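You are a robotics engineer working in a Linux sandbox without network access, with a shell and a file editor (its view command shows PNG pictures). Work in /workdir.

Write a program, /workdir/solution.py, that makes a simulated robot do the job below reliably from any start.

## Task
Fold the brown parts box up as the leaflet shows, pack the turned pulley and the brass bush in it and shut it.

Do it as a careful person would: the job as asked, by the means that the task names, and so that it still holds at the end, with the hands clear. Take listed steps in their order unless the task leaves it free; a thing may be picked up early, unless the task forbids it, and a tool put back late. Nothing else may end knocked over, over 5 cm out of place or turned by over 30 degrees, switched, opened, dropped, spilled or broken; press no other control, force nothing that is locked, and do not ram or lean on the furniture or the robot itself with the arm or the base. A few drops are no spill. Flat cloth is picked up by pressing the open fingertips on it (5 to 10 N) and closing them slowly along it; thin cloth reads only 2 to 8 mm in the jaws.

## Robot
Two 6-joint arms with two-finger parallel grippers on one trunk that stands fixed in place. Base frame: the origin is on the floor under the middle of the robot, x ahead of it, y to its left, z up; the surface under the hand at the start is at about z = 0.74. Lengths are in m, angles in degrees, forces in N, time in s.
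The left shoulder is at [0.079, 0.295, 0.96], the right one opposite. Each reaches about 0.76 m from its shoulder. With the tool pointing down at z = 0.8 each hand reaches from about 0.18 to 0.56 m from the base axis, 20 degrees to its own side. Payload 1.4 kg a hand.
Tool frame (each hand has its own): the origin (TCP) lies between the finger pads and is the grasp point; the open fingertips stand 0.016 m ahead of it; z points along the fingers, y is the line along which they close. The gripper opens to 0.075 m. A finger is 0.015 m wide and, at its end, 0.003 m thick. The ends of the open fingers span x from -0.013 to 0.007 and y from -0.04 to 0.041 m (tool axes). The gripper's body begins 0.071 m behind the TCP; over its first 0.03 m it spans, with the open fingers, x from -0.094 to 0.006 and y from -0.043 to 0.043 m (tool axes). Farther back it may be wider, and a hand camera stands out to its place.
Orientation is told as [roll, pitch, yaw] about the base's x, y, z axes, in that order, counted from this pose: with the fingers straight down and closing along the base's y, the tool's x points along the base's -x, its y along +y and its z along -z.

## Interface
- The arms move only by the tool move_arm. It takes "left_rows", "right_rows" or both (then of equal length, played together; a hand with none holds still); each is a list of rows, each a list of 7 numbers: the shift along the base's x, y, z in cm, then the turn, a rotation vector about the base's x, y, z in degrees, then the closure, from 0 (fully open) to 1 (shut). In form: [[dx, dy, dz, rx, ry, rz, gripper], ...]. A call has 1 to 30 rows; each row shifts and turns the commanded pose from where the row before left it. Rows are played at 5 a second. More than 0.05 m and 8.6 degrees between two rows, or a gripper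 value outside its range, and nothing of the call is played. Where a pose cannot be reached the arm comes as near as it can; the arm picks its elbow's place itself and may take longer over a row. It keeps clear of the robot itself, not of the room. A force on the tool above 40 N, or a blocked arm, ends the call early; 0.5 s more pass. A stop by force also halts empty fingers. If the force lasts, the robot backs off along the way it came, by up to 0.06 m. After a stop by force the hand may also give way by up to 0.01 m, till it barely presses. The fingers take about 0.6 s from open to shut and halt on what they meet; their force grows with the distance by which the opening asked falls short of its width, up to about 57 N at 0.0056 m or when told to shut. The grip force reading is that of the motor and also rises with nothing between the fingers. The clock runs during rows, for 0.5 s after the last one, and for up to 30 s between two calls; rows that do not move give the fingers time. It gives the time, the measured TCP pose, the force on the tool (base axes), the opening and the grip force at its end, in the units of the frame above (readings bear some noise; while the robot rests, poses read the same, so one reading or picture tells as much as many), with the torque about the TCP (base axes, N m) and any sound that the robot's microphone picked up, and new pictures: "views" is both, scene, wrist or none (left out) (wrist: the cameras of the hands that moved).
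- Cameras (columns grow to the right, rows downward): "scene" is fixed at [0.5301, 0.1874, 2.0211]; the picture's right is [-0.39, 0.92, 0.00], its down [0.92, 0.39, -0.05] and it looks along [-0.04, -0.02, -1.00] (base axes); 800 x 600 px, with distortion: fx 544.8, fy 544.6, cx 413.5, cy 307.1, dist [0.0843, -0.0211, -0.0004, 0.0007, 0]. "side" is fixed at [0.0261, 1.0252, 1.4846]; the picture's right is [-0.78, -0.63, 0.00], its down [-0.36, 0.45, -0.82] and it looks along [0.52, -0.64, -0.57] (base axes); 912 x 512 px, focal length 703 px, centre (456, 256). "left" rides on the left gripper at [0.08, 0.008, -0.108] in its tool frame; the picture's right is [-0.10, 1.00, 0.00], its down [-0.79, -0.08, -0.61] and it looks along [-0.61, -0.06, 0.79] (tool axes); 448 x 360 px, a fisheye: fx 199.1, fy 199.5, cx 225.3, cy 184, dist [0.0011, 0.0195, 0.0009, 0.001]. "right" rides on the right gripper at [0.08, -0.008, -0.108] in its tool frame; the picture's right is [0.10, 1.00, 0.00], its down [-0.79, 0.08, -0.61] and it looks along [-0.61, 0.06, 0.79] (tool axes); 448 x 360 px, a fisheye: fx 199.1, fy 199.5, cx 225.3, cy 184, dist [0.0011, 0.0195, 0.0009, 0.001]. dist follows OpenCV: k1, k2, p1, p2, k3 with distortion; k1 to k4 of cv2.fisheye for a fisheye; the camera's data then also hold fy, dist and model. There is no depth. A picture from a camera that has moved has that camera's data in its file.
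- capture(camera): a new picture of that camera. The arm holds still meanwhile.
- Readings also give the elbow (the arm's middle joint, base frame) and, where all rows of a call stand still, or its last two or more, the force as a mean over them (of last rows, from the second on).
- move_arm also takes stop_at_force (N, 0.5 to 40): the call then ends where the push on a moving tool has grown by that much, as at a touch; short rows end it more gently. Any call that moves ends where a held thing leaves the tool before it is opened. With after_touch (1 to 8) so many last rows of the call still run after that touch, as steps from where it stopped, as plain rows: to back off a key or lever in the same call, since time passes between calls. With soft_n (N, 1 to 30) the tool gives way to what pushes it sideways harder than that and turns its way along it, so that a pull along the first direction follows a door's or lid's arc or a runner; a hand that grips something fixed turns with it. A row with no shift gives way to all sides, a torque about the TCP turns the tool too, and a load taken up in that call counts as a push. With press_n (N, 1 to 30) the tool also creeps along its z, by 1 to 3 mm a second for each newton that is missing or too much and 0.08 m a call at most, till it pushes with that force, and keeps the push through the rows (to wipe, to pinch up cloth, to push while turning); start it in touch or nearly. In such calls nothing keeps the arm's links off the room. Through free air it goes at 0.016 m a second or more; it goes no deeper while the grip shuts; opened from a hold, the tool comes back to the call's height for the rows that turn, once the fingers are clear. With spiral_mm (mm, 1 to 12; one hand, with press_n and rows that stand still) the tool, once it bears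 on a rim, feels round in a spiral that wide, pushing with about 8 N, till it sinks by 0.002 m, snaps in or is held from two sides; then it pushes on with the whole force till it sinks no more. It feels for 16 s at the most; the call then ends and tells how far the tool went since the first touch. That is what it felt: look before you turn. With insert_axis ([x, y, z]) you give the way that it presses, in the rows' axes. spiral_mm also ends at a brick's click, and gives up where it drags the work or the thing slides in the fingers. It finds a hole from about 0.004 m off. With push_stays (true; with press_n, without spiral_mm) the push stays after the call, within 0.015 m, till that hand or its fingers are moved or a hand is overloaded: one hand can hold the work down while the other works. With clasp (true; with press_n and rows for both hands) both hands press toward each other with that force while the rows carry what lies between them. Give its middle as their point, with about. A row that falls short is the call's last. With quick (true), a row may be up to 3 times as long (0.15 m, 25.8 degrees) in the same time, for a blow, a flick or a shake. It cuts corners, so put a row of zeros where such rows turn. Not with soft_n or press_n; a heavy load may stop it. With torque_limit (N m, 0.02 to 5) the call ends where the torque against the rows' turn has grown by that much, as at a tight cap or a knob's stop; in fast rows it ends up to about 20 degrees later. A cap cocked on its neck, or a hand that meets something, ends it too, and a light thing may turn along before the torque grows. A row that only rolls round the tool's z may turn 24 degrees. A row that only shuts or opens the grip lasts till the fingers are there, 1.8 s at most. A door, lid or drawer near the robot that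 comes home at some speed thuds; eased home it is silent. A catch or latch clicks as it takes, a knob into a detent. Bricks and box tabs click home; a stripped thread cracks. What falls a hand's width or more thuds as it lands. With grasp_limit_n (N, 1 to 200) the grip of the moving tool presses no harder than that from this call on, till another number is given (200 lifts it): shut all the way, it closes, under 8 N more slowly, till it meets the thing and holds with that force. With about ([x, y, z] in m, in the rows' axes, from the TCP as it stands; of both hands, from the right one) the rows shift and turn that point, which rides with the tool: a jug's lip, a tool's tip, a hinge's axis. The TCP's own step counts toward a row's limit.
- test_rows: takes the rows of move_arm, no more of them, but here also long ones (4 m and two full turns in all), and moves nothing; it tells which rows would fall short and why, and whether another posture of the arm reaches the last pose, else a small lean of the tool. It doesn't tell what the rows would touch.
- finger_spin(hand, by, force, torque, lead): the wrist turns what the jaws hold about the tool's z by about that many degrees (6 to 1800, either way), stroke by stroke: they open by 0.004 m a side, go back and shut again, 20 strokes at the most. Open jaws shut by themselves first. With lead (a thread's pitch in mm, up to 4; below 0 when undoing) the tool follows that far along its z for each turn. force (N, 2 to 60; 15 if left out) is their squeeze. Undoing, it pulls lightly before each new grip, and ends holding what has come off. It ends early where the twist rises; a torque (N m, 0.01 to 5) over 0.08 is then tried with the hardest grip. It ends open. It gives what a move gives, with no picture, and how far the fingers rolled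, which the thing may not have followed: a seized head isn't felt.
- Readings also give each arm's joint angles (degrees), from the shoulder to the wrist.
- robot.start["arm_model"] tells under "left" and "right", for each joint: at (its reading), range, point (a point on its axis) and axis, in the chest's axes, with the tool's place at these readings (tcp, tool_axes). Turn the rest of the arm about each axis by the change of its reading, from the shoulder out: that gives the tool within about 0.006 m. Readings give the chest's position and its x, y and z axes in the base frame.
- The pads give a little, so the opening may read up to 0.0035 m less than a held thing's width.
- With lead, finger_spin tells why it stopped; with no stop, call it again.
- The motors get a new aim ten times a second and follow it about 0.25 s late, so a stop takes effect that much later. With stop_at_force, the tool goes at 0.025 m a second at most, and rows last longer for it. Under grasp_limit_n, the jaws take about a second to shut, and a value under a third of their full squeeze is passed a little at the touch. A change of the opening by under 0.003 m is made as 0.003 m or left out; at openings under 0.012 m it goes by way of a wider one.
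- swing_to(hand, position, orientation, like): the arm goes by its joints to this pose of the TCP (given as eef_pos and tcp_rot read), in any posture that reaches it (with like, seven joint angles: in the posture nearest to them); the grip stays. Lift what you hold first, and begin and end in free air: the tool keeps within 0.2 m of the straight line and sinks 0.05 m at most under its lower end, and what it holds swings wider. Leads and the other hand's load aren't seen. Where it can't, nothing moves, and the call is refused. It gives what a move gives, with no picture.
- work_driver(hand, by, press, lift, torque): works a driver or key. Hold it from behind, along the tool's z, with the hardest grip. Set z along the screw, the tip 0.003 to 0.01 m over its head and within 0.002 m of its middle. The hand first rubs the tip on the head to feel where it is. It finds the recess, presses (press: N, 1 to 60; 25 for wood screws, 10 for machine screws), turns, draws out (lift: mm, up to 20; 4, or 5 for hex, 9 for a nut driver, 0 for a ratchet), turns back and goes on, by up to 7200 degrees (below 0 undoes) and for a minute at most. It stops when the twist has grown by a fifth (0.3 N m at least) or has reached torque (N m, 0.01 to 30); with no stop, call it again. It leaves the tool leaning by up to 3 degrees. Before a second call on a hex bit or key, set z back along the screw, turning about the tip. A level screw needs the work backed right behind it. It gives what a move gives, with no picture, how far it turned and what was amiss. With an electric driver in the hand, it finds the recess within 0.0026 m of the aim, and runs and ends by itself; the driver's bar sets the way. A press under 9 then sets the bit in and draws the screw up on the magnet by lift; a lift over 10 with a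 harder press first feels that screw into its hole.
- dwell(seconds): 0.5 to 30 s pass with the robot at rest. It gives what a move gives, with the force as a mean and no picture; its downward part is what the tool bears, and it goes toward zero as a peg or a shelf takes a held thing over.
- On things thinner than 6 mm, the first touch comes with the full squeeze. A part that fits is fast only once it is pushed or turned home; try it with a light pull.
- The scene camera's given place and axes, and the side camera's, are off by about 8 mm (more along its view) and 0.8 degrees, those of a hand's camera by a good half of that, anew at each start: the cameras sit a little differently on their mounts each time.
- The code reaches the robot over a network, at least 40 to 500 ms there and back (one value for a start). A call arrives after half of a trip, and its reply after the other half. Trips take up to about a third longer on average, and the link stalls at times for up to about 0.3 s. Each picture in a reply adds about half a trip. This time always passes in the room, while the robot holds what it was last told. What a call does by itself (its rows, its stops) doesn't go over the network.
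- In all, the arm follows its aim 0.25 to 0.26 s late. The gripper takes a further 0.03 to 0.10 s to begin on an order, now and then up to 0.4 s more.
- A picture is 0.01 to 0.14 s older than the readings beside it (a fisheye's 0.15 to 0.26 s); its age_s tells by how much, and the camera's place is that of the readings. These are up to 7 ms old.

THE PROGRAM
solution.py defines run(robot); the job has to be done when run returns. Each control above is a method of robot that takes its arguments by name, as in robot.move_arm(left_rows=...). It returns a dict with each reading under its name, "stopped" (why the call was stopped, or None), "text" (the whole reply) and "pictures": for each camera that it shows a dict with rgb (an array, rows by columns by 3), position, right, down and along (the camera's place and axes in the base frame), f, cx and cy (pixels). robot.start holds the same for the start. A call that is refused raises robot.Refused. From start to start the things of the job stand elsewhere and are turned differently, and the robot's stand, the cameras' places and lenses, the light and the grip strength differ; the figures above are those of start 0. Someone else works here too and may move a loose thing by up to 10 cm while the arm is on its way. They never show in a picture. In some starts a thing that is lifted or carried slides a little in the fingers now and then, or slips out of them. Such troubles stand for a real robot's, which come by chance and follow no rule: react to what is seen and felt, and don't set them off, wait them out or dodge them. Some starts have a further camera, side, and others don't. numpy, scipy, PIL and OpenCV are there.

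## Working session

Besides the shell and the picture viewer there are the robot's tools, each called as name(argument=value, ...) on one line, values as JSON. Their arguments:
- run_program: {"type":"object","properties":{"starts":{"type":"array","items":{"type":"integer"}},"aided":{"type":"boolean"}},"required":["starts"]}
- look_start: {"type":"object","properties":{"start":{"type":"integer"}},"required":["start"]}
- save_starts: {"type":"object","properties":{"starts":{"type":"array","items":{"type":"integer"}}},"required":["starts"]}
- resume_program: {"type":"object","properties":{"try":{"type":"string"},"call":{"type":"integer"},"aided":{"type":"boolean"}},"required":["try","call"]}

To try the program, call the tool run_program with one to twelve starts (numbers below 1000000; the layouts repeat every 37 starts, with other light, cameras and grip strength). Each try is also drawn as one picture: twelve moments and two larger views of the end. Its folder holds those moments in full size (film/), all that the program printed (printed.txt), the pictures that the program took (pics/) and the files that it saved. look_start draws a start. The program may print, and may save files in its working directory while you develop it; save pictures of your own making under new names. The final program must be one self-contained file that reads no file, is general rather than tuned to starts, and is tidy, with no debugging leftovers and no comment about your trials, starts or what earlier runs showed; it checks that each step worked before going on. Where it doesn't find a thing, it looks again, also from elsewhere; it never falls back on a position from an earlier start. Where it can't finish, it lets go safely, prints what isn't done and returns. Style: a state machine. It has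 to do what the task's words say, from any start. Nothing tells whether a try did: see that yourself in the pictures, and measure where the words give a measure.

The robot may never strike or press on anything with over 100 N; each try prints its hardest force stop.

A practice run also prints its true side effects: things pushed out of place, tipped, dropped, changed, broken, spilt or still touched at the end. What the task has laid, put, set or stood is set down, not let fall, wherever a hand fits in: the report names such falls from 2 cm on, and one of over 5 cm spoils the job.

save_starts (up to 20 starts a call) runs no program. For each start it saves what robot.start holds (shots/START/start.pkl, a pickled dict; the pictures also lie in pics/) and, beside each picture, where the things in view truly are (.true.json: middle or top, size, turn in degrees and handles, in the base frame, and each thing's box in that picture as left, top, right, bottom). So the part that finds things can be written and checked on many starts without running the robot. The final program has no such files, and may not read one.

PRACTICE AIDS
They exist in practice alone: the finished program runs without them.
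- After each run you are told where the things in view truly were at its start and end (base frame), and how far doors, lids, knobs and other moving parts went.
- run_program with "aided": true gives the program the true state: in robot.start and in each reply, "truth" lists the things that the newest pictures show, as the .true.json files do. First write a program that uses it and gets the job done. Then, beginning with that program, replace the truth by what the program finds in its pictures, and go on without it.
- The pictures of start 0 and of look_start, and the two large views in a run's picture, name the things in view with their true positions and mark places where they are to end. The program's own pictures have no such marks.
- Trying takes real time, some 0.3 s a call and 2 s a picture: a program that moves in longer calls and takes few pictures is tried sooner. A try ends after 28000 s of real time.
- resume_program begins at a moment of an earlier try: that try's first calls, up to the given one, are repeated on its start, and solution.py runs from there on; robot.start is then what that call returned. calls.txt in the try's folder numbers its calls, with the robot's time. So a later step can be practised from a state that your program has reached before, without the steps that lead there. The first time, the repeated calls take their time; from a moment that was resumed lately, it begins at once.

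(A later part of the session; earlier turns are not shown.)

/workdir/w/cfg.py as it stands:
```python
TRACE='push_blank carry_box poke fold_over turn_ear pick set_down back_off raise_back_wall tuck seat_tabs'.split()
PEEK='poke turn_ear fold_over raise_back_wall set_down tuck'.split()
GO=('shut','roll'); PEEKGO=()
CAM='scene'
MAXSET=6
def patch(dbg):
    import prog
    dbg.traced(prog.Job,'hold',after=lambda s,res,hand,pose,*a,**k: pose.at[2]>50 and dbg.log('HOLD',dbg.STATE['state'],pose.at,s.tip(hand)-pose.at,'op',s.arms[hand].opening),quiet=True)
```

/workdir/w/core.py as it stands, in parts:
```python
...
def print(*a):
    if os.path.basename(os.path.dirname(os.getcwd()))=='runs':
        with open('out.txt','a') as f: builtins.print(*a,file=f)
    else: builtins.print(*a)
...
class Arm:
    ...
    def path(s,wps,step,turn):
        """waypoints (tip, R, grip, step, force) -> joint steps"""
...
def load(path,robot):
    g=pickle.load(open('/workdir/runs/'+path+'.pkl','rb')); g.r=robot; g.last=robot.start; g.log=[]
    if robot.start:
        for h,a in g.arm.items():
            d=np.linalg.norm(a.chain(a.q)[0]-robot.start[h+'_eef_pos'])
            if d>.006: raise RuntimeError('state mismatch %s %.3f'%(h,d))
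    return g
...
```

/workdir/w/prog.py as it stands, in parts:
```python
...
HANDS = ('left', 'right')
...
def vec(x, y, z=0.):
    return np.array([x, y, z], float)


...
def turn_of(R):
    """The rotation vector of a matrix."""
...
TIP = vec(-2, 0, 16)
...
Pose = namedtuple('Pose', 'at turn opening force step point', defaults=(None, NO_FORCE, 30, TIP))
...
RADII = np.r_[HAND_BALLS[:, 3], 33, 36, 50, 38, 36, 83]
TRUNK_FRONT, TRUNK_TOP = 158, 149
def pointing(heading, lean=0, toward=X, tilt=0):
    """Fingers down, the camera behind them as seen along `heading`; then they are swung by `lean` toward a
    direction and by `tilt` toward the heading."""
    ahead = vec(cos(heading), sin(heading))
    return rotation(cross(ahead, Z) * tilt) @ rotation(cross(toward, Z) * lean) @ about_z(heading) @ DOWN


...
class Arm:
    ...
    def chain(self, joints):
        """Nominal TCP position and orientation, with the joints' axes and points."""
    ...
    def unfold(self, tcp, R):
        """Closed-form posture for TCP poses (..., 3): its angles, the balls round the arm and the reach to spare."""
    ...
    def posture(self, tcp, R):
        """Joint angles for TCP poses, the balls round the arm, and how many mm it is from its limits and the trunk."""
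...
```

```bash
cd /workdir; cat src/b_arm.py; grep -n "TRUNK" src/*.py
```

```text
# ---------------------------------------------------------------- the arms

DOWN = np.diag([-1., 1, -1])
FULL_OPENING = 75.2
TIP = vec(-2, 0, 16)
NO_FORCE = np.zeros(3)

# A waypoint: the tool's `point` goes to `at` in steps of `step` and exerts `force` there.
Pose = namedtuple('Pose', 'at turn opening force step point', defaults=(None, NO_FORCE, 30, TIP))
Step = namedtuple('Step', 'joints opening force point')

# Balls (x, y, z, radius) round the hand's outermost parts in the tool frame, then the radii of those round the arm.
HAND_BALLS = np.array([
    (-2, 0, 8, 6), (-37, 10, -43, 5), (-37, -10, -43, 5), (2, 68, -54, 4), (2, -68, -54, 4), (-95, 58, -61, 5),
    (-95, -58, -61, 5), (-66, 68, -56, 3), (-66, -68, -56, 3), (-49, 0, -157, 34), (96, 0, -118, 7),
    (33, 0, -120, 7), (-35, 0, -198, 39), (-95, 0, -104, 7)], float)
RADII = np.r_[HAND_BALLS[:, 3], 33, 36, 50, 38, 36, 83]
TRUNK_FRONT, TRUNK_TOP = 158, 149


def pointing(heading, lean=0, toward=X, tilt=0):
    """Fingers down, the camera behind them as seen along `heading`; then they are swung by `lean` toward a
    direction and by `tilt` toward the heading."""
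    ahead = vec(cos(heading), sin(heading))
    return rotation(cross(ahead, Z) * tilt) @ rotation(cross(toward, Z) * lean) @ about_z(heading) @ DOWN


def pad_point(turn, toward, opening):
    """The lowest corner of the pad of the finger that lies in that direction, in the tool frame."""
    return TIP + vec(5 * np.clip(-turn[2, 0] / .1, 0, 1), np.sign(turn[:, 1] @ toward) * opening / 2)


def in_world(place, pose):
    R = about_z(place[2])
    return pose._replace(at=R @ pose.at + vec(*place[:2]), turn=R @ pose.turn, force=R @ pose.force)


def stated_camera(picture):
    axes = nearest_rotation([picture[axis] for axis in ('right', 'down', 'along')]).T
    return np.array(picture['position']) * 1e3 - TABLE_TOP, axes


class Arm:
    """One arm: its kinematics with calibrated errors, and what it was last told."""

    # Joint offsets 6, sag 3, backlash 6, camera turn 3 and shift 3, mount tilt 2 and shift 3, link lengths 2.
    ERROR_SPREAD = np.r_[1, 1, 1, 2, 2, 2, .1, .15, .6, [.1] * 6, [.45] * 3, 2, 2, 4, .6, .6, 2, 2, 2, 1.5, 1.5]
    USUAL_ERRORS = np.r_[[0] * 6, .03, 0, .4, -.15, -.05, -.03, -.06, -.1, -.08, [0] * 13]
    STIFFNESS = np.radians([80e3, 80e3, 80e3, 10e3, 10e3, 10e3])
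    FRICTION_LAG = np.array([.35, 1.2, .8, .75, .75, .62])
    DROOP = np.array([.1, .15, .1, 0, 0, .1])
    JOINTS = [0, 1, 3, 4, 5, 6]
    SHOULDER, UPPER_ARM, FOREARM, WRIST, WRIST_IN_TOOL = 20, 264, 252, 74, vec(-44, 0, -167)

    def __init__(self, hand, start):
        model = start['arm_model'][hand]
        chest = np.array(start['chest position']) * 1e3 - TABLE_TOP
        self.hand = hand
        self.zero = np.array(model['at'])[self.JOINTS]
        self.low, self.high = np.array(model['range'])[self.JOINTS].T
        self.points = np.array(model['point'])[self.JOINTS] * 1e3 + chest
        self.axes = np.array(model['axis'])[self.JOINTS]
        self.axes /= norm(self.axes)[:, None]
        self.tcp = np.array(model['tcp']) * 1e3 + chest, nearest_rotation(np.transpose(model['tool_axes']))
        self.root = vec(*self.points[0, :2], self.points[1, 2])
        self.zero_angles = self.unfold(*self.tcp)[0]
        self.signs = np.sign([self.unfold(*self.chain(self.zero + nudge)[:2])[0] @ nudge - self.zero_angles @ nudge
                              for nudge in np.eye(6)])
        self.errors = self.USUAL_ERRORS.copy()
        self.joints, self.backlash = self.zero.copy(), np.zeros(6)
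        self.read(start)
        self.aim = Step(self.joints, FULL_OPENING, NO_FORCE, TIP)
        self.forget_command()
        (eye, axes), (position, R) = stated_camera(start['pictures'][hand]), self.reading
        self.mount, self.table_colours = (R.T @ (eye - position), R.T @ axes), []

    def chain(self, joints):
        """Nominal TCP position and orientation, with the joints' axes and points."""
        R, shift, axes, points = np.eye(3), np.zeros(3), np.empty((6, 3)), np.empty((6, 3))
        for i in range(6):
            axes[i], points[i] = R @ self.axes[i], R @ self.points[i] + shift
            R = R @ rotation(self.axes[i] * (joints[i] - self.zero[i]))
            shift = points[i] - R @ self.points[i]
        return R @ self.tcp[0] + shift, R @ self.tcp[1], axes, points

    def true(self, joints, backlash=0, errors=None):
        """The same with the calibrated errors."""
        errors = self.errors if errors is None else errors
        _, R, axes, points = self.chain(joints)
        centres = np.array([points[1:3].mean(0), points[2:4].mean(0), points[4], points[5] + 20 * R[:, 2]])
        weights = np.array([11.8, 9.8, 4.4, 10.8])
        bend = errors[:6] + errors[9:15] * backlash
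        for i in 1, 2, 3:
            bend[i] += errors[5 + i] * axes[i] @ cross(Z, weights[i - 1:] @ (centres[i - 1:] - points[i])) / 1e3
        tcp, R, axes, points = self.chain(joints + bend)
        tcp = tcp + errors[26:] / (self.UPPER_ARM, self.FOREARM) @ np.diff(points[1:4], axis=0)
        tilt = rotation(vec(*errors[21:23]))
        return tilt @ (tcp - points[0]) + points[0] + errors[23:26], tilt @ R, axes, points

    def camera(self, joints, backlash, errors=None):
        errors = self.errors if errors is None else errors
        tcp, R = self.true(joints, backlash, errors)[:2]
        return tcp + R @ (self.mount[0] + errors[18:21]), R @ self.mount[1] @ rotation(errors[15:18])

    def solve(self, tcp, R, joints, model, rounds=40):
        """Joint angles near the given ones for a TCP pose, and by how much they miss it."""
        for _ in range(rounds):
            now, R_now, axes, points = model(joints)
            miss = np.r_[tcp - now, 200 * np.radians(turn_of(R @ R_now.T))]
            if norm(miss) < .03:
                break
            J = np.hstack([cross(axes, now - points), 200 * axes]).T
            change = np.degrees(J.T @ np.linalg.solve(J @ J.T + 20 * np.eye(6), miss))
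            joints = np.clip(joints + change * min(1, 23 / abs(change).max()), self.low + 1.2, self.high - 1.2)
        return joints, norm(miss)

    def unfold(self, tcp, R):
        """Closed-form posture for TCP poses (..., 3): its angles, the balls round the arm and the reach to spare."""
        along = R[..., 2]
        wrist = tcp + R @ self.WRIST_IN_TOOL
        azimuth = atan2(wrist[..., 1] - self.root[1], wrist[..., 0] - self.root[0])
        outward, sideways = about_z(azimuth)[..., 0], about_z(azimuth)[..., 1]
        pitch = atan2(dot(along, outward), -along[..., 2])
        forward = outward * cos(pitch)[..., None] + Z * sin(pitch)[..., None]
        link = cross(forward, -sideways)
        knuckle, shoulder = wrist - self.WRIST * link, self.root + self.SHOULDER * outward
        line = knuckle - shoulder
        a, b, c = self.UPPER_ARM, self.FOREARM, np.clip(norm(line), 30, self.UPPER_ARM + self.FOREARM - .1)
        slope = atan2(line[..., 2], dot(line, outward))
        upper = slope + np.degrees(np.arccos((a * a + c * c - b * b) / (2 * a * c)))
        lower = slope - np.degrees(np.arccos((b * b + c * c - a * a) / (2 * b * c)))
        angles = np.stack([azimuth, upper, upper - lower, lower - pitch,
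                           atan2(dot(along, sideways), dot(along, link)),
                           atan2(dot(R[..., 1], forward), -dot(R[..., 0], forward))], -1)
        forearm = outward * cos(lower)[..., None] + Z * sin(lower)[..., None]
        arm = [*(knuckle + down * link + ahead * forward for down, ahead in ((87, 66), (55, 63), (2, 3))),
               *(knuckle - back * forearm + up * cross(forearm, sideways)
                 for back, up in ((51, 19), (105, 29), (229, 42)))]
        hand = tcp[..., None, :] + HAND_BALLS[:, :3] @ R.swapaxes(-1, -2)
        return angles, np.concatenate([hand, np.stack(arm, -2)], -2), a + b - norm(line)

    def posture(self, tcp, R):
        """Joint angles for TCP poses, the balls round the arm, and how many mm it is from its limits and the trunk."""
        angles, balls, spare = self.unfold(tcp, R)
        joints = self.zero + self.signs * (angles - self.zero_angles) - self.errors[:6]
        slack = np.minimum(joints - self.low, self.high - joints).min(-1)
        trunk = np.hypot(np.maximum(balls[..., 0] - TRUNK_FRONT, 0), np.maximum(balls[..., 2] - TRUNK_TOP, 0))
        trunk += np.minimum(np.maximum(balls[..., 0] - TRUNK_FRONT, balls[..., 2] - TRUNK_TOP), 0)
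        return joints, balls, np.minimum(np.minimum(spare, 3 * (slack - 2)), (trunk - RADII).min(-1) - 6)

    def joints_for(self, pose, near=None):
        tcp = pose.at - pose.turn @ pose.point
        near = np.clip(self.posture(tcp, pose.turn)[0], self.low, self.high) if near is None else near
        joints, miss = self.solve(tcp, pose.turn, near, self.true)
        if miss > 6:
            raise NoWay(f'the {self.hand} hand cannot reach {np.rint(pose.at)}')
        return joints

    def read(self, reply):
        roll, pitch, yaw = reply[self.hand + '_tcp_rot']
        self.reading = (np.array(reply[self.hand + '_eef_pos']) * 1e3 - TABLE_TOP,
                        rotation(Z * yaw) @ rotation(Y * pitch) @ rotation(X * roll) @ DOWN)
        joints = np.array(reply[self.hand + '_joint angles'])[self.JOINTS]
        finer = self.solve(*self.reading, joints, self.chain, 5)[0]
        joints = finer if abs(finer - joints).max() < 1.2 else joints
        self.backlash = np.clip(self.backlash + (joints - self.joints) / .25, -1, 1)
        self.joints, self.opening = joints, reply[self.hand + '_opening'] * 1e3

    def forget_command(self):
        """The robot counts the next rows from where the arm is."""
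        self.command, self.heading_on = self.reading, np.zeros(6)

    def measured(self, point=TIP):
        tcp, R = self.true(self.joints, self.backlash)[:2]
        return Pose(tcp + R @ point, R, self.opening, point=point)

    def aimed(self, point=TIP):
        tcp, R = self.true(self.aim.joints)[:2]
        return Pose(tcp + R @ point, R, self.aim.opening, point=point)

    def steps(self, poses, last=None):
        """Straight moves through world poses, cut into steps of one row each."""
        last, steps = last or self.aim, []
        for pose in poses:
            tcp, R = self.true(last.joints)[:2]
            at, turn, force, opening = tcp + R @ pose.point, turn_of(pose.turn @ R.T), last.force, pose.opening
            needed = norm(pose.at - at) / pose.step, norm(turn) / 7.5, norm(pose.force - force) / 4
            count = np.ceil(max(*needed, 1) - .01)
            for part in np.arange(1, count + 1) / count:
                between = pose._replace(at=at + (pose.at - at) * part, turn=rotation(turn * part) @ R)
                last = Step(self.joints_for(between, last.joints), last.opening if opening is None else opening,
                            force + (pose.force - force) * part, pose.point)
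                steps.append(last)
        return steps

    def row(self, step):
        """The shift (cm) and turn for a step; the command leads it by what friction and the force take."""
        self.heading_on = np.clip(self.heading_on + (step.joints - self.aim.joints) / .1, -1, 1)
        self.aim = step
        tcp, R, axes, points = self.chain(step.joints)
        torque = cross(axes, tcp + R @ step.point - points) @ step.force
        lead = self.heading_on * self.FRICTION_LAG - self.DROOP + torque / self.STIFFNESS
        before, self.command = self.command, self.chain(step.joints + lead)[:2]
        return np.r_[(self.command[0] - before[0]) / 10, turn_of(self.command[1] @ before[1].T)]


def gap_between(balls, other_balls):
    """The least distance between two arms."""
    return (norm(balls[..., :, None, :] - other_balls[..., None, :, :]) - RADII[:, None] - RADII).min((-1, -2))


src/b_arm.py:18:TRUNK_FRONT, TRUNK_TOP = 158, 149
src/b_arm.py:147:        trunk = np.hypot(np.maximum(balls[..., 0] - TRUNK_FRONT, 0), np.maximum(balls[..., 2] - TRUNK_TOP, 0))
src/b_arm.py:148:        trunk += np.minimum(np.maximum(balls[..., 0] - TRUNK_FRONT, balls[..., 2] - TRUNK_TOP), 0)
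src/g_plan.py:115:        trunk = np.where(card[..., 2] > 15, card[..., 0] - TRUNK_FRONT, from_column(card)).min(1)
src/h_hands.py:296:        at = at + X * np.clip(TRUNK_FRONT + 35 - at[0], 0, 6)
```

View /workdir/runs/123_start3846/film.png

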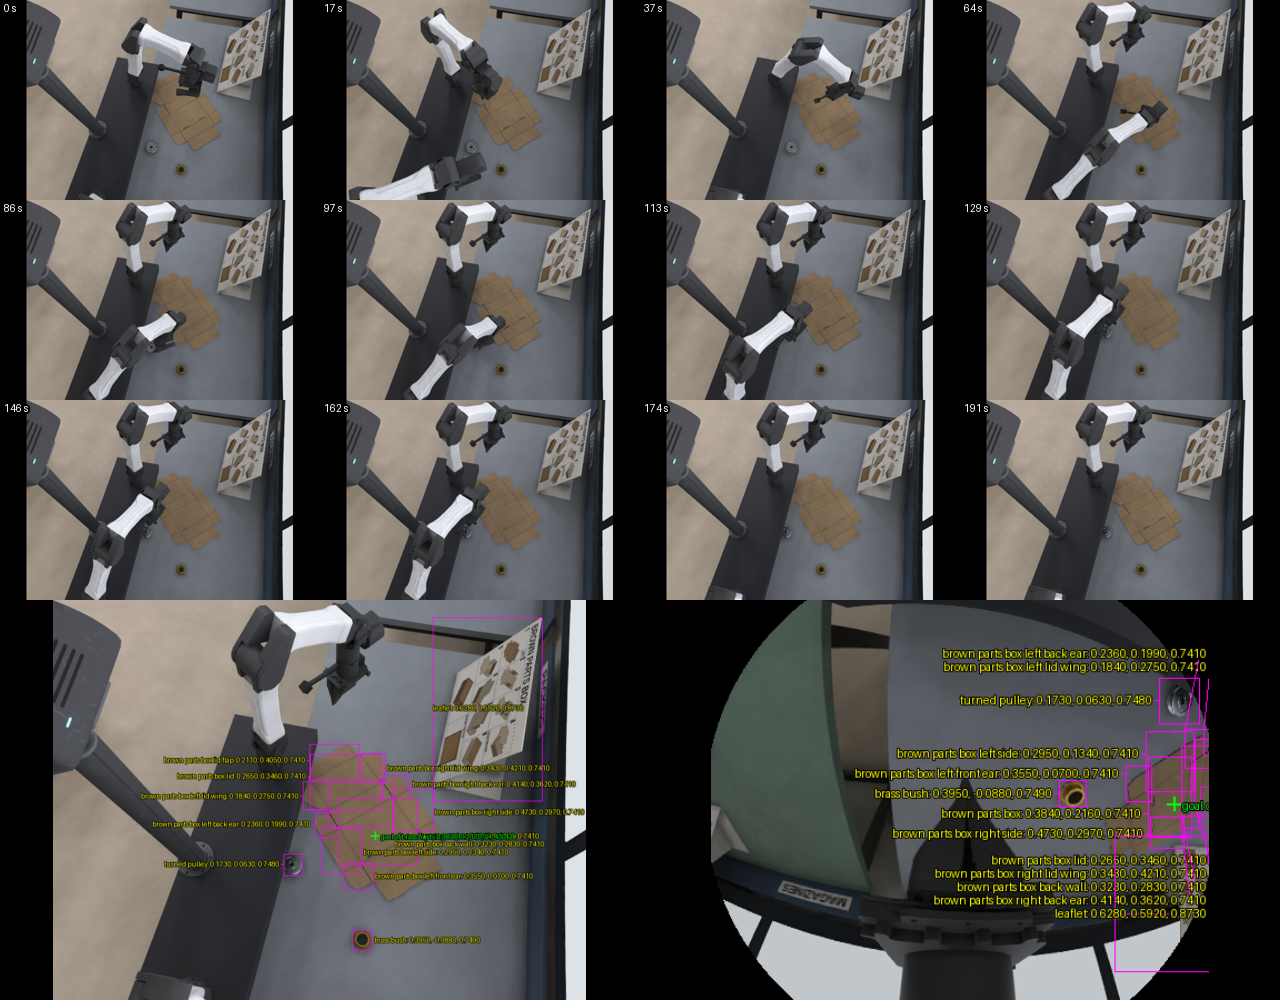

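```bash
cd /workdir; sed -n '150,200p' w/dbg.py; grep -n "PARTS\|^Part\|PACKING_TILT =" -A2 src/[a-g]_*.py | head -30; grep -n "def from_column" -A6 src/*.py; grep -n "def part_in_box" -A8 src/*.py; grep -n "def reach" -A12 src/g_plan.py; grep -n "def spot" -A16 src/g_plan.py; grep -l test_rows w/*.py; ls runs/123_start3846 | grep "^s_"
```

```text
        job.__dict__.setdefault('tries',Counter()); job.box.angles={**dict.fromkeys(NAMES,0),**job.box.angles}; job.__dict__.setdefault('near_misses',Counter()); job.__dict__.setdefault('station',None); job.__dict__.setdefault('futile',[]); [a.__dict__.setdefault('table_colours',[]) for a in job.arms.values()]; job.box.__dict__.setdefault('foreign',.08)
        if job.planner: job.planner=Planner(job.rig,job.room)
    else: job,state=Job(robot),'survey'
    STATE['job']=job; STATE['state']=state
    try:
        if 'script' in CFG: CFG['script'](job,sys.modules[__name__])
        else: job.run(state)
    except Exception: log('CRASH',traceback.format_exc()); print(traceback.format_exc()[-400:])
    log('END setbacks',str(dict(STATE.get('setbacks',{}))),'real %.0f s cpu %.0f s'%(time.time()-t0,time.process_time()))
@functools.lru_cache(None)
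def old_whites_(D,hand):
    import glob; out=[]
    for p in sorted(glob.glob(D+'/v*.pkl'))[:14]:
        d=pickle.load(open(p,'rb'))
        if d['arm'].hand==hand: d['arm'].table_colours=out; View(dict(d['lens'],rgb=cv2.imdecode(d['png'],1)[...,::-1]),d['arm'],*d.get('table',()))
    return out
def old_whites(D,hand): return list(old_whites_(D,hand))
def load_view(path):
    d=pickle.load(open(path,'rb'))
    if not hasattr(d['arm'],'table_colours'): d['arm'].table_colours=old_whites(os.path.dirname(path),d['arm'].hand)
    d['view']=View(dict(d['lens'],rgb=cv2.imdecode(d['png'],1)[...,::-1]),d['arm'],*d.get('table',())); return d
src/d_track.py:109:Part = namedtuple('Part', 'name height grip width flange bore rings chroma slot')
src/d_track.py:110:PARTS = (Part('pulley', 17, 4, 54.5, 54.5, 3, (8, 12), (-.12, .09), vec(-36, 3)),
src/d_track.py-111-         Part('bush', 18, 8.5, 37, 46.5, 7, (15, 17), (.17, 1), vec(30, 3)))
src/d_track.py:112:PACKING_TILT = 15
src/d_track.py-113-
src/d_track.py-114-
--
src/g_plan.py:31:           + [{'right': part_in_box(part, part.slot)} for part in PARTS])
src/g_plan.py-32-    return {'sides': Station(vec(385, 0, -90), folding(SIDES), {}),
src/g_plan.py-33-            **{ear_name(*ear): turning(*ear) for ear in EARS},
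src/g_plan.py:47:def from_column(points):
src/g_plan.py-48-    """How far points are from the column that carries the trunk."""
src/g_plan.py-49-    return np.maximum(points[..., 0] - 90, abs(points[..., 1]) - 130)
src/g_plan.py-50-
src/g_plan.py-51-
src/g_plan.py-52-def push_choices():
src/g_plan.py-53-    """Pushes of one fingertip on the flat blank's edge: the fingertip's way, and the blank's moves along it."""
src/f_poses.py:183:def part_in_box(part, at, tilt=PACKING_TILT, heading=0):
src/f_poses.py-184-    return Pose(at + Z * (CARD + part.grip), pointing(heading, tilt=tilt), step=8)
src/f_poses.py-185-
src/f_poses.py-186-
96:    def reach(self, hand, points, tilt, spin=0):
97-        """The margin of a hand that faces away from its shoulder with its tip at these points."""
98-        R = about_z(azimuth(self.rig.arms[hand], points)) @ rotation(-Y * tilt) @ pointing(spin)
99-        return self.rig.margin(hand, points - R @ TIP, R)[0]
100-
101-    def margin(self, hand, pose, places):
102-        R = about_z(places[:, 2]) @ pose.turn
103-        return self.rig.margin(hand, placed(places, [pose.at])[:, 0] - R @ pose.point, R)
104-
105-    def shortfall(self, name, places):
106-        """By how many mm a stage's work lacks room at each of these places."""
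107-        station, reach, apart = STATIONS[name], np.inf, np.inf
108-        for moment in station.moments:
199:    def spot(self, area, origin, tilt, others):
200-        """A place on the table where a part is out of the way."""
201-        cells = self.room.cells
202-        cells = cells[(self.room.on_table(cells) > 40) & (cells[:, 0] > 210) & (cells[:, 1] < 50)]
203-        good = (self.reach('right', cells, tilt) > 12) & (self.reach('right', cells, PACKING_TILT) > 25)
204-        for at in others:
205-            good &= norm(cells - at) > 75
206-        cells = cells[good]
207-        if not len(cells):
208-            raise Setback('there is no room for the parts')
209-        return cells[np.argmax(np.minimum(area.query(cells)[0], 100) + np.minimum(self.room.on_table(cells), 70) / 2
210-                               - .04 * norm(cells - origin))]
211-
212-
w/cfg_coll.py
s_0.pkl
s_11.pkl
s_29.pkl
s_46.pkl
s_57.pkl
s_68.pkl
s_79.pkl
s_90.pkl
```

```bash
cd /workdir; cat w/cfg_coll.py | cut -c1-240; python3 - <<'E'
import sys,pickle; sys.path.insert(0,'/workdir/w')
import dbg,prog
from prog import *
job=pickle.load(open('/workdir/runs/123_start3846/s_46.pkl','rb'))[0]
print('errors',{h:a.errors[23:26].round(1) for h,a in job.arms.items()})
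for hand in HANDS:
  for x in (160,172,185):
    best=[]
    for heading in range(-180,180,15):
        for tilt in (-48,-42,-35,-28,-20,-10,5,15,25,35,42,48):
            turn=pointing(heading,tilt=tilt); arm=job.arms[hand]
            p=Pose(vec(x,61,4)+vec(*5*turn[:2,2]),turn)
            tcp=p.at-turn@TIP
            j,balls,m=arm.posture(tcp,turn); spare=arm.unfold(tcp,turn)[2]
            slack=np.minimum(j-arm.low,arm.high-j).min(-1)
            tr=np.hypot(np.maximum(balls[...,0]-TRUNK_FRONT,0),np.maximum(balls[...,2]-TRUNK_TOP,0))+np.minimum(np.maximum(balls[...,0]-TRUNK_FRONT,balls[...,2]-TRUNK_TOP),0)-RADII-6
            best.append((round(min(spare,3*(slack-2),tr[1:].min())),heading,tilt,round(tr[0]),int(tr[1:].argmin()+1)))
    print(hand,x,sorted(best)[::-1][:7])
E
```

```text
def script(job,dbg):
    import prog,pickle,numpy as np
    from prog import STATIONS,in_world,vec,rotation,outward,norm,RADII,turn_of,HANDS,other,Z,NoWay,raised
    rng=np.random.default_rng(1); A=job.arms; out=[]; robot=job.rig.robot.r
    moments=[(n,m) for n,s in STATIONS.items() for m in s.moments if len(m)==2]
    weights=np.array([3. if n=='ears' else 1 for n,m in moments]); weights/=weights.sum()
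    def nominal(h,tcp,R):
        j,b,m=A[h].posture(tcp,R); return j,b,m
    while len(out)<1300:
        n,m=moments[rng.choice(len(moments),p=weights)]; place=STATIONS[n].usual+rng.normal(size=3)*(20,20,8); T={}
        mover=HANDS[rng.integers(2)]
        try:
            for h,p in m.items():
                p=in_world(place,p); a=A[h]
                if h==mover and rng.random()<.3: p=outward(a,p.at+rng.normal(size=3)*(50,50,0)+Z*rng.uniform(60,220),rng.uniform(0,30),rng.normal()*30)
                elif rng.random()<.4: p=raised(p,rng.uniform(0,90))
                elif p.opening==0 and rng.random()<.7: p=p._replace(force=-rng.uniform(12,25)*Z)
                p=p._replace(at=p.at+rng.normal(size=3)*8,turn=rotation(rng.normal(size=3)*5)@p.turn)
                j=a.joints_for(p); tcp,R,axes,points=a.chain(j)
                T[h]=a.chain(j+(np.cross(axes,tcp+R@p.point-points)@p.force)/a.STIFFNESS)[:2]
        except NoWay: continue
        b,c=(A[h].posture(*T[h])[1] for h in (mover,other(mover)))
        G=norm(b[:,None]-c[None])-RADII[:,None]-RADII; i,k=np.unravel_index(G.argmin(),G.shape)
        if G.min()>130: continue
        d=c[k]-b[i]; d=d/norm(d)+rng.normal(size=3)*.25; d/=norm(d)
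        first=T[mover][0]+d*(G.min()-110); step=6.5
        way=[first+d*step*s for s in range(26)]
        if min(A[mover].posture(p,T[mover][1])[2] for p in way[::5])<3 or A[other(mover)].posture(*T[other(mover)])[2]<3: continue
        grip={h:float(rng.choice([1,1,.6,.4])) for h in HANDS}; rows={}
        for h in HANDS:
            a=A[h]; end=(first,T[h][1]) if h==mover else T[h]; j=a.posture(*end)[0]
            P=[a.reading]+[a.chain(a.joints+(j-a.joints)*f)[:2] for f in (.3,.6,.8)]+[end]+[(p,end[1]) if h==mover else end for p in way[1:]]
            rows[h+'_rows']=[[*map(float,(q[0]-p[0])/10),*map(float,turn_of(q[1]@p[1].T)),grip[h]] for p,q in zip(P,P[1:])]
        try: text=robot.test_rows(**rows)['text']
        except robot.Refused as e: text='REFUSED %s'%e
        out.append(dict(station=n,mover=mover,T=T,way=way,grip=grip,text=text))
        if len(out)%100==0: pickle.dump(out,open('coll2.pkl','wb'))
errors {'left': array([-0.9,  2. , -3.1]), 'right': array([ 0.8, -1.9, -0.6])}
left 160 [(24, 0, -48, -8, 10), (18, 15, -48, -8, 3), (18, -15, -48, -8, 4), (12, 15, -42, -8, 10), (12, 0, -42, -8, 10), (12, -15, -42, -8, 10), (8, 0, -35, -8, 10)]
left 172 [(35, 0, -48, 4, 10), (30, 15, -48, 4, 3), (30, -15, -48, 4, 4), (21, 15, -42, 4, 10), (21, 0, -42, 4, 10), (21, -15, -42, 4, 10), (10, 30, -48, 4, 3)]
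left 185 [(47, 0, -48, 17, 10), (43, 15, -48, 17, 3), (32, 15, -42, 17, 10), (32, 0, -42, 17, 10), (32, -15, -42, 17, 10), (32, -15, -48, 17, 4), (23, 30, -48, 17, 3)]
right 160 [(24, 0, -48, -8, 10), (18, -15, -48, -8, 4), (12, 0, -42, -8, 10), (12, -15, -42, -8, 10), (8, 15, -42, -8, 10), (8, 0, -35, -8, 10), (7, 15, -35, -8, 3)]
right 172 [(30, -15, -48, 4, 4), (27, 0, -48, 4, 10), (21, 0, -42, 4, 10), (21, -15, -42, 4, 10), (10, -30, -48, 4, 4), (9, 15, -35, 4, 10), (9, 0, -35, 4, 10)]
right 185 [(43, -15, -48, 17, 4), (32, 0, -42, 17, 10), (32, -15, -42, 17, 10), (23, -30, -48, 17, 4), (18, -30, -42, 17, 4), (17, 15, -35, 17, 10), (17, -15, -35, 17, 10)]
```

```bash
cd /workdir; cat > w/cfg.py <<'E'
RESUME='/workdir/runs/123_start3846/s_46.pkl'
def script(job,dbg):
    import prog,numpy as np
    from prog import vec,pointing,Pose,turn_of,TIP,HANDS
    robot=job.rig.robot.r
    for h in HANDS:
        a=job.arms[h]
        for y,heading,tilt in (61,0,-48),(61,0,-40),(61,0,-30),(-100,0,-42),(-200,0,-42),(160,0,-42),(0,0,-42):
            if h=='left' and y<-50 or h=='right' and y>100: continue
            R=pointing(heading,tilt=tilt); xs=np.arange(200,125,-4)
            ends=[(vec(x,y,z)-R@TIP,R) for x,z in [(230,80)]+[(x,4) for x in xs]]
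            j=a.posture(*ends[0])[0]
            P=[a.reading]+[a.chain(a.joints+(j-a.joints)*f)[:2] for f in (.3,.6,.8)]+ends
            rows=[[*map(float,(q[0]-p[0])/10),*map(float,turn_of(q[1]@p[1].T)),0.] for p,q in zip(P,P[1:])]
            t=robot.test_rows(**{h+'_rows':rows})['text']
            dbg.log(h,y,heading,tilt,'(row5=x200, -4/row)',t[:330].replace('\n',' | '))
E
./build
```

```text
(no output)
```

resume_program(try="123_start3846", call=46, aided=true)

```text
start 3846: the program ran to its end; ended at 119 s after 11 calls; force stops 0; side effects: none; picture: runs/124_start3846/film.png
truly, at the start (base frame, m): brown parts box middle [0.384, 0.216, 0.741], turned 42.0 degrees; turned pulley middle [0.222, -0.009, 0.748], turned -163.0 degrees; brown parts box inside top [0.383, 0.217, 0.743], turned 42.0 degrees; brass bush middle [0.395, -0.088, 0.749], turned -38.0 degrees; brown parts box back wall middle [0.323, 0.283, 0.741], turned to -0.0 degrees (shut 90.0, open 0.0); brown parts box left back ear middle [0.236, 0.199, 0.741], turned to 0.0 degrees (shut 90.0, open 0.0); brown parts box lid middle [0.265, 0.346, 0.741], turned to -0.0 degrees (shut 90.0, open 0.0); brown parts box left side middle [0.295, 0.134, 0.741], turned to -0.0 degrees (shut 90.0, open 0.0); brown parts box left lid wing middle [0.184, 0.275, 0.741], turned to 0.0 degrees (shut 90.0, open 0.0); brown parts box right back ear middle [0.414, 0.362, 0.741], turned to 0.0 degrees (shut 90.0, open 0.0); brown parts box front wall middle [0.446, 0.149, 0.741], turned to -0.0 degrees (shut 90.0, open 0.0); brown parts box right side middle [0.473, 0.297, 0.741], turned to -0.0 degrees (shut 90.0, open 0.0); brown parts box right lid wing middle [0.343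, 0.421, 0.741], turned to 0.0 degrees (shut 90.0, open 0.0); brown parts box left front ear middle [0.355, 0.07, 0.741], turned to -0.0 degrees (shut 90.0, open 0.0); brown parts box lid flap middle [0.211, 0.405, 0.741], turned to -0.0 degrees (shut 90.0, open 0.0); brown parts box wall top middle [0.468, 0.125, 0.741], turned to -0.0 degrees (shut 90.0, open 0.0)
truly, at the end (base frame, m): brown parts box middle [0.384, 0.216, 0.741], turned 42.0 degrees; turned pulley middle [0.173, 0.063, 0.748], turned -164.0 degrees; brown parts box inside top [0.383, 0.217, 0.743], turned 42.0 degrees; brass bush middle [0.395, -0.088, 0.749], turned -38.0 degrees; brown parts box lid flap middle [0.211, 0.405, 0.741], turned to -0.0 degrees (shut 90.0, open 0.0); brown parts box lid middle [0.265, 0.346, 0.741], turned to -0.0 degrees (shut 90.0, open 0.0); brown parts box right lid wing middle [0.343, 0.421, 0.741], turned to 0.0 degrees (shut 90.0, open 0.0); brown parts box left lid wing middle [0.184, 0.275, 0.741], turned to 0.0 degrees (shut 90.0, open 0.0); brown parts box back wall middle [0.323, 0.283, 0.741], turned to -0.0 degrees (shut 90.0, open 0.0); brown parts box right back ear middle [0.414, 0.362, 0.741], turned to 0.0 degrees (shut 90.0, open 0.0); brown parts box left back ear middle [0.236, 0.199, 0.741], turned to 0.0 degrees (shut 90.0, open 0.0); brown parts box right side middle [0.473, 0.297, 0.741], turned to -0.0 degrees (shut 90.0, open 0.0); brown parts box left side middle [0.295, 0.134, 0.741], turned to -0.0 degrees (shut 90.0, open 0.0); brown parts box left front ear middle [0.355, 0.07, 0.741], turned to -0.0 degrees (shut 90.0, open 0.0); leaflet middle [0.628, 0.592, 0.873], turned -94.0 degrees
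truly, parts that move: brown parts box back wall turns from 90 (shut) to 0 (open) degrees: -0 at the start, -0 to -0 on the way, -0 at the end; brown parts box left back ear turns from 90 (shut) to 0 (open) degrees: 0 at the start, 0 to 0 on the way, 0 at the end; brown parts box lid turns from 90 (shut) to 0 (open) degrees: -0 at the start, -0 to -0 on the way, -0 at the end; brown parts box left side turns from 90 (shut) to 0 (open) degrees: -0 at the start, -0 to -0 on the way, -0 at the end; brown parts box left lid wing turns from 90 (shut) to 0 (open) degrees: 0 at the start, 0 to 0 on the way, 0 at the end; brown parts box right back ear turns from 90 (shut) to 0 (open) degrees: 0 at the start, 0 to 0 on the way, 0 at the end; brown parts box front wall turns from 90 (shut) to 0 (open) degrees: -0 at the start, -0 to -0 on the way, -0 at the end; brown parts box right side turns from 90 (shut) to 0 (open) degrees: -0 at the start, -0 to -0 on the way, -0 at the end
```

```bash
cd /workdir; cut -c12-400 runs/124_start3846/out.txt
```

```text
 left 61 0 -48 (row5=x200, -4/row) every row is in reach
 left 61 0 -40 (row5=x200, -4/row) left hand would fall short: row 23 (row 23: the arm would meet the robot's body; short by 0.003 m and 0.0 degrees; no clear posture reaches the last pose from here; it does with the tool turned by [-8.0, 11.0, 7.0] degrees about the base axes)
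 left 61 0 -30 (row5=x200, -4/row) left hand would fall short: row 21, 22, 23 (row 21: the arm would meet the robot's body; short by 0.006 m and 0.0 degrees; no clear posture reaches the last pose from here; it does with the tool turned by [-18.0, 21.0, 11.0] degrees about the base axes)
 left 160 0 -42 (row5=x200, -4/row) every row is in reach
 left 0 0 -42 (row5=x200, -4/row) every row is in reach
 right 61 0 -48 (row5=x200, -4/row) right hand would fall short: row 3, 4, 5 (row 3: joint 4 at its end (1 is at the shoulder); short by 0.091 m and 11.0 degrees; another posture of the arm reaches the last pose)
 right 61 0 -40 (row5=x200, -4/row) right hand would fall short: row 4, 23 (row 4: joint 4 at its end (1 is at the shoulder); short by 0.03 m and 5.0 degrees; no clear posture reaches the last pose from here; it does with the tool turned by [-8.0, 10.0, 7.0] degrees about the base axes)
 right 61 0 -30 (row5=x200, -4/row) right hand would fall short: row 20, 21, 22, 23 (row 20: the arm would meet the robot's body; short by 0.005 m and 0.0 degrees; no clear posture reaches the last pose from here; it does with the tool turned by [0.0, 30.0, 0.0] degrees about the base axes)
 right -100 0 -42 (row5=x200, -4/row) every row is in reach
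 right -200 0 -42 (row5=x200, -4/row) right hand would fall short: row 23 (row 23: the arm would meet the robot's body; short by 0.003 m and 0.0 degrees; no clear posture reaches the last pose from here; it does with the tool turned by [-8.0, 10.0, 7.0] degrees about the base axes)
 right 0 0 -42 (row5=x200, -4/row) every row is in reach
 END setbacks {} real 13 s cpu 9 s
```

```bash
cd /workdir; sed -n 1,200p src/g_plan.py; grep -n "balls\[" src/*.py
```

```text
# ---------------------------------------------------------------- where to work

Station = namedtuple('Station', 'usual moments angles swing', defaults=((0,),))
STANDING = {'left side': 90, 'right side': 90}
WALLED = {name: 90 for name in NAMES if name.endswith(('side', 'ear'))}
ROLLED = {'front wall': 90, 'wall top': 82, 'inner wall': 98}


def stations():
    """For each stage: the box's usual place, the hands' most awkward poses there, how the box is folded, and the
    turns through which it arrives."""
    def both(worker, holder, poses):
        return [{worker: pose, other(worker): holder} for pose in poses]

    def folding(folds):
        return [moment for hand, fold in folds.items() for moment in both(hand, fold.holder, fold.key_poses())]

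    def turning(sx, sy):
        grips = ((1, -20, 0), (1, 25, 0), (1, 148, 0), (1, 88, 50)) if sy > 0 else (
            (1, -20, 0), (1, 0, 0), (1, 70, 0), (1, 40, 50), (-1, 35, 0), (-1, 140, 0), (-1, 84, 50))
        poses = [ear_pinch(sx, sy, angle, sx * flip, lift=lift) for flip, angle, lift in grips]
        return Station(vec(385, 0, -90), both(SIDE_NAME[sx], ear_holder(sx, sy), poses), STANDING)

    front = (both('right', INNER_WALL.holder, [INNER_WALL.beyond(15, 0), FRONT_START, *FRONT_WALL.key_poses()[1:]])
             + both('right', ROLL_HOLDER, [ROLL_UP[0], ROLL_OVER[4], astride(9, 0)])
             + [{'left': shifted(ROLL_HOLDER, -35, 0, 0)}])
    lid = (folding({'left': FLAP}) + both('left', TOP_HOLDER, [
        flap_pinch(0, 50, 30, 25), flap_pinch(50, 50, 0), shifted(lid_push(10, 0), 0, 55, 0), lid_push(88, 40)])
           + both('right', BACKSTOP, [Tuck(55, 116).both(), Tuck(90, 90).rear_only(0, 40, NO_FORCE)])
           + [{'right': pose} for pose in (OFF_THE_TOP, BEFORE_TUCK)]
           + [{'right': part_in_box(part, part.slot)} for part in PARTS])
    return {'sides': Station(vec(385, 0, -90), folding(SIDES), {}),
            **{ear_name(*ear): turning(*ear) for ear in EARS},
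            'front': Station(vec(360, -60, 0), front, WALLED, (-60, -40, -20, 0)),
            'wings': Station(vec(285, 0, -90), folding(WINGS), WALLED | ROLLED),
            'lid': Station(vec(355, -65, 0), lid, WALLED | ROLLED, (-60, -40, -20, 0))}


STATIONS = stations()


def compose(places, offsets):
    """Places after moves that are given in the box frame."""
    return places + dot(about_z(places[..., 2]), offsets[..., None, :])


def from_column(points):
    """How far points are from the column that carries the trunk."""
    return np.maximum(points[..., 0] - 90, abs(points[..., 1]) - 130)


def push_choices():
    """Pushes of one fingertip on the flat blank's edge: the fingertip's way, and the blank's moves along it."""
    def covered(out, along):
        return on_blank(BLANK, RIM + out * RIM_OUT + along * cross(Z, RIM_OUT)) >= 0

    free = covered(-4, 11) & covered(-4, -11) & (norm(RIM_OUT) > 0)
    for out, along in product((6, 16, 30), (-12, 0, 12)):
        free &= ~covered(out, along)
    ways, moves, gyration = [], [], 135
    for point, out in zip(RIM[free][::3] * (1, 1, 0), RIM_OUT[free][::3]):
        for slant, length in product((-12, 0, 12), (35, 70, 120, 170)):
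            direction, lever = about_z(slant) @ -out, point - BLANK_MIDDLE
            rate = cross(lever, direction)[2] / gyration ** 2 + 1e-6
            pivot = BLANK_MIDDLE + cross(Z, direction) / rate
            turns = np.degrees(np.linspace(0, length, 5) * np.sign(rate) / norm(point - pivot))
            moves.append(pivot - about_z(turns) @ pivot + turns[:, None] * Z)
            ways.append([point + 20 * out, *placed(moves[-1], [point + out])[:, 0]])
    return np.array(ways), np.array(moves), RIM[free][::5]


class Planner:
    """Chooses places for the box and the parts, and ways to get them there."""

    OFFSETS = grid(span(140, 20), span(180, 20), span(50, 10))
    WAYS, MOVES, EDGE = push_choices()
    STANCES = [(hand, tilt, spin) for tilt in (0, 18, 35, -22) for spin in (0, 65, -65) for hand in HANDS]

    def __init__(self, rig, room):
        self.rig, self.room = rig, room
        self.shunned = {name: [] for name in STATIONS}
        self.places = {name: self.best_place(name) for name in STATIONS}
        self.stances = np.zeros(room.SHAPE, int)
        for bit, (hand, tilt, spin) in enumerate(self.STANCES):
            self.stances |= (self.reach(hand, room.cells, tilt, spin) > 12).reshape(room.SHAPE) << bit

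    def best_place(self, name):
        places = STATIONS[name].usual + self.OFFSETS
        return places[np.argmin(self.shortfall(name, places) + .04 * distance(self.OFFSETS, 0))]

    def shun(self, name, place):
        """Gives up a place at which a hand has lacked room."""
        self.shunned[name].append(place)
        self.places[name] = self.best_place(name)

    def reach(self, hand, points, tilt, spin=0):
        """The margin of a hand that faces away from its shoulder with its tip at these points."""
        R = about_z(azimuth(self.rig.arms[hand], points)) @ rotation(-Y * tilt) @ pointing(spin)
        return self.rig.margin(hand, points - R @ TIP, R)[0]

    def margin(self, hand, pose, places):
        R = about_z(places[:, 2]) @ pose.turn
        return self.rig.margin(hand, placed(places, [pose.at])[:, 0] - R @ pose.point, R)

    def shortfall(self, name, places):
        """By how many mm a stage's work lacks room at each of these places."""
        station, reach, apart = STATIONS[name], np.inf, np.inf
        for moment in station.moments:
            margins, balls = zip(*(self.margin(hand, pose, places) for hand, pose in moment.items()))
            reach = np.minimum(reach, np.min(margins, 0))
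            apart = np.minimum(apart, gap_between(*balls)) if len(balls) == 2 else apart
        touched = [pose.at for moment in station.moments for pose in moment.values() if pose.at[2] < 8]
        footing = self.room.on_table(placed(places, touched + [vec(-30, 30), vec(30, 30)])).min(1)
        card = placed(places, np.vstack(placed(grid([0], [0], station.swing), card_points(station.angles, 40))))
        trunk = np.where(card[..., 2] > 15, card[..., 0] - TRUNK_FRONT, from_column(card)).min(1)
        lacks = (12 - reach, 22 - apart, 25 - footing, 20 - self.room.from_leaflet(card).min(1), 15 - trunk,
                 *(45 - distance(places, place) for place in self.shunned[name]))
        return sum(np.maximum(lack, 0) for lack in lacks)

    def suits(self, name, place, lenience=0):
        here, there = self.shortfall(name, np.array([place, self.places[name]]))
        return here < there + 8 + 2 * lenience and distance(place, self.places[name]) < 35 + 6 * lenience

    def stances_for(self, ways):
        """The stances, as bits, that can push along these ways. Fingers that point along their way would dig in."""
        bits = np.bitwise_and.reduce(self.room.lookup(self.stances, ways), -1)
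        course = np.diff(ways, axis=-2)
        outward_share = {hand: cos(atan2(course[..., 1], course[..., 0]) - azimuth(arm, ways[..., 1:, :]))
                         for hand, arm in self.rig.arms.items()}
        for bit, (hand, tilt, _) in enumerate(self.STANCES):
            bits &= ~(((tilt * outward_share[hand]).max(-1) > 9) << bit)
        return bits

    def push(self, place, goal, parts, futile):
        """The first of a row of pushes that takes the flat blank to a goal: stance, fingertip's way, next place."""
        def leeway(places):
            edge = placed(places, self.EDGE)
            room = [self.room.from_leaflet(edge) - 25, from_column(edge) - 10, *(norm(edge - at) - 50 for at in parts)]
            return np.minimum(np.min(room, (0, -1)), self.room.on_table(placed(places, [BLANK_MIDDLE]))[..., 0] - 90)

        beam, firsts, best = place[None], None, (np.inf, None)
        least = min(0, leeway(place) - 3)
        for depth in range(7):
            tips = placed(beam, self.WAYS.reshape(-1, 3)).reshape(len(beam), *self.WAYS.shape)
            stances = self.stances_for(tips)
            good = (stances > 0) & (self.room.on_table(tips).min(-1) > 15)
            for at in parts:
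                good &= norm(tips - at).min(-1) > 55
            for at in futile:
                good &= norm(tips[..., 0, :] - at) > 25
            origin, choice = np.nonzero(good)
            places = compose(beam[origin, None], self.MOVES[choice][:, [2, 4]])
            cost = distance(places[:, 1], goal) + np.where(leeway(places).min(1) < least, np.inf, 0)
            order = np.argsort(cost)[:np.isfinite(cost).sum()]
            if not len(order):
                break
            keep = order[np.sort(np.unique(np.rint(places[order, 1] / (30, 30, 10)), True, axis=0)[1])[:25]]
            if firsts is None:
                openers = [(stances[0, k], tips[0, k], after) for k, after in zip(choice, places[:, 1])]
            beam, firsts = places[keep, 1], keep if firsts is None else firsts[origin[keep]]
            best = min(best, (cost[keep[0]] + 20 * depth, firsts[0]), key=lambda entry: entry[0])
            if cost[keep[0]] < 20:
                break
        if best[1] is None:
            raise Setback('there is no way to push the blank')
        bits, way, after = openers[best[1]]
        return self.STANCES[int(bits & -bits).bit_length() - 1], way, after

    def route(self, place, goal, angles):
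        """Places on the way to a goal, bent to the right as far as the card needs to clear the leaflet."""
        count = int(distance(place, goal) / 12) + 2
        bulge = np.minimum(1, 2 - abs(np.linspace(-2, 2, count)))[:, None] * -Y
        routes = way_between(place, goal, count) + np.multiply.outer((0, 25, 50, 75, 100), bulge)
        gaps = self.room.from_leaflet(placed(routes, card_points(angles))).min(-1)
        return routes[np.argmax(np.minimum(gaps.min(1), min(45, *gaps[0, [0, -1]])))]

    def carry(self, place, goal, angles):
        """The grip on a side wall that takes the box farthest toward a goal, and the places on the way."""
        places = self.route(place, goal, angles)
        best = None
        for hand, sx, flip in product(HANDS, (-1, 1), (1, -1)):
            margin = np.minimum(*(self.margin(hand, wall_pinch(sx, flip, lift=lift), places)[0] for lift in (0, 40)))
            count = np.cumprod(margin > 3).sum()
            if count > 1 and (best is None or (count, margin[:count].min()) > best[0]):
                best = (count, margin[:count].min()), (hand, sx, flip, places[:count])
        if best is None:
            raise Setback('no hand reaches a side of the box')
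        return best[1]

    def work_area(self, place):
        """Points that the card or a fingertip will pass."""
        points = []
        for name, station in STATIONS.items():
            points += [*placed(self.route(place, self.places[name], station.angles), card_points(station.angles)),
                       placed(self.places[name], [pose.at for moment in station.moments for pose in moment.values()])]
            place = self.places[name]
        return cKDTree(np.vstack(points) * (1, 1, 0))

    def spot(self, area, origin, tilt, others):
        """A place on the table where a part is out of the way."""
src/b_arm.py:147:        trunk = np.hypot(np.maximum(balls[..., 0] - TRUNK_FRONT, 0), np.maximum(balls[..., 2] - TRUNK_TOP, 0))
src/b_arm.py:148:        trunk += np.minimum(np.maximum(balls[..., 0] - TRUNK_FRONT, balls[..., 2] - TRUNK_TOP), 0)
src/b_arm.py:209:    return (norm(balls[..., :, None, :] - other_balls[..., None, :, :]) - RADII[:, None] - RADII).min((-1, -2))
src/e_rig.py:115:        lowest = np.concatenate([tips, balls[:, 1:9], balls[:, 10:12]], 1)
```

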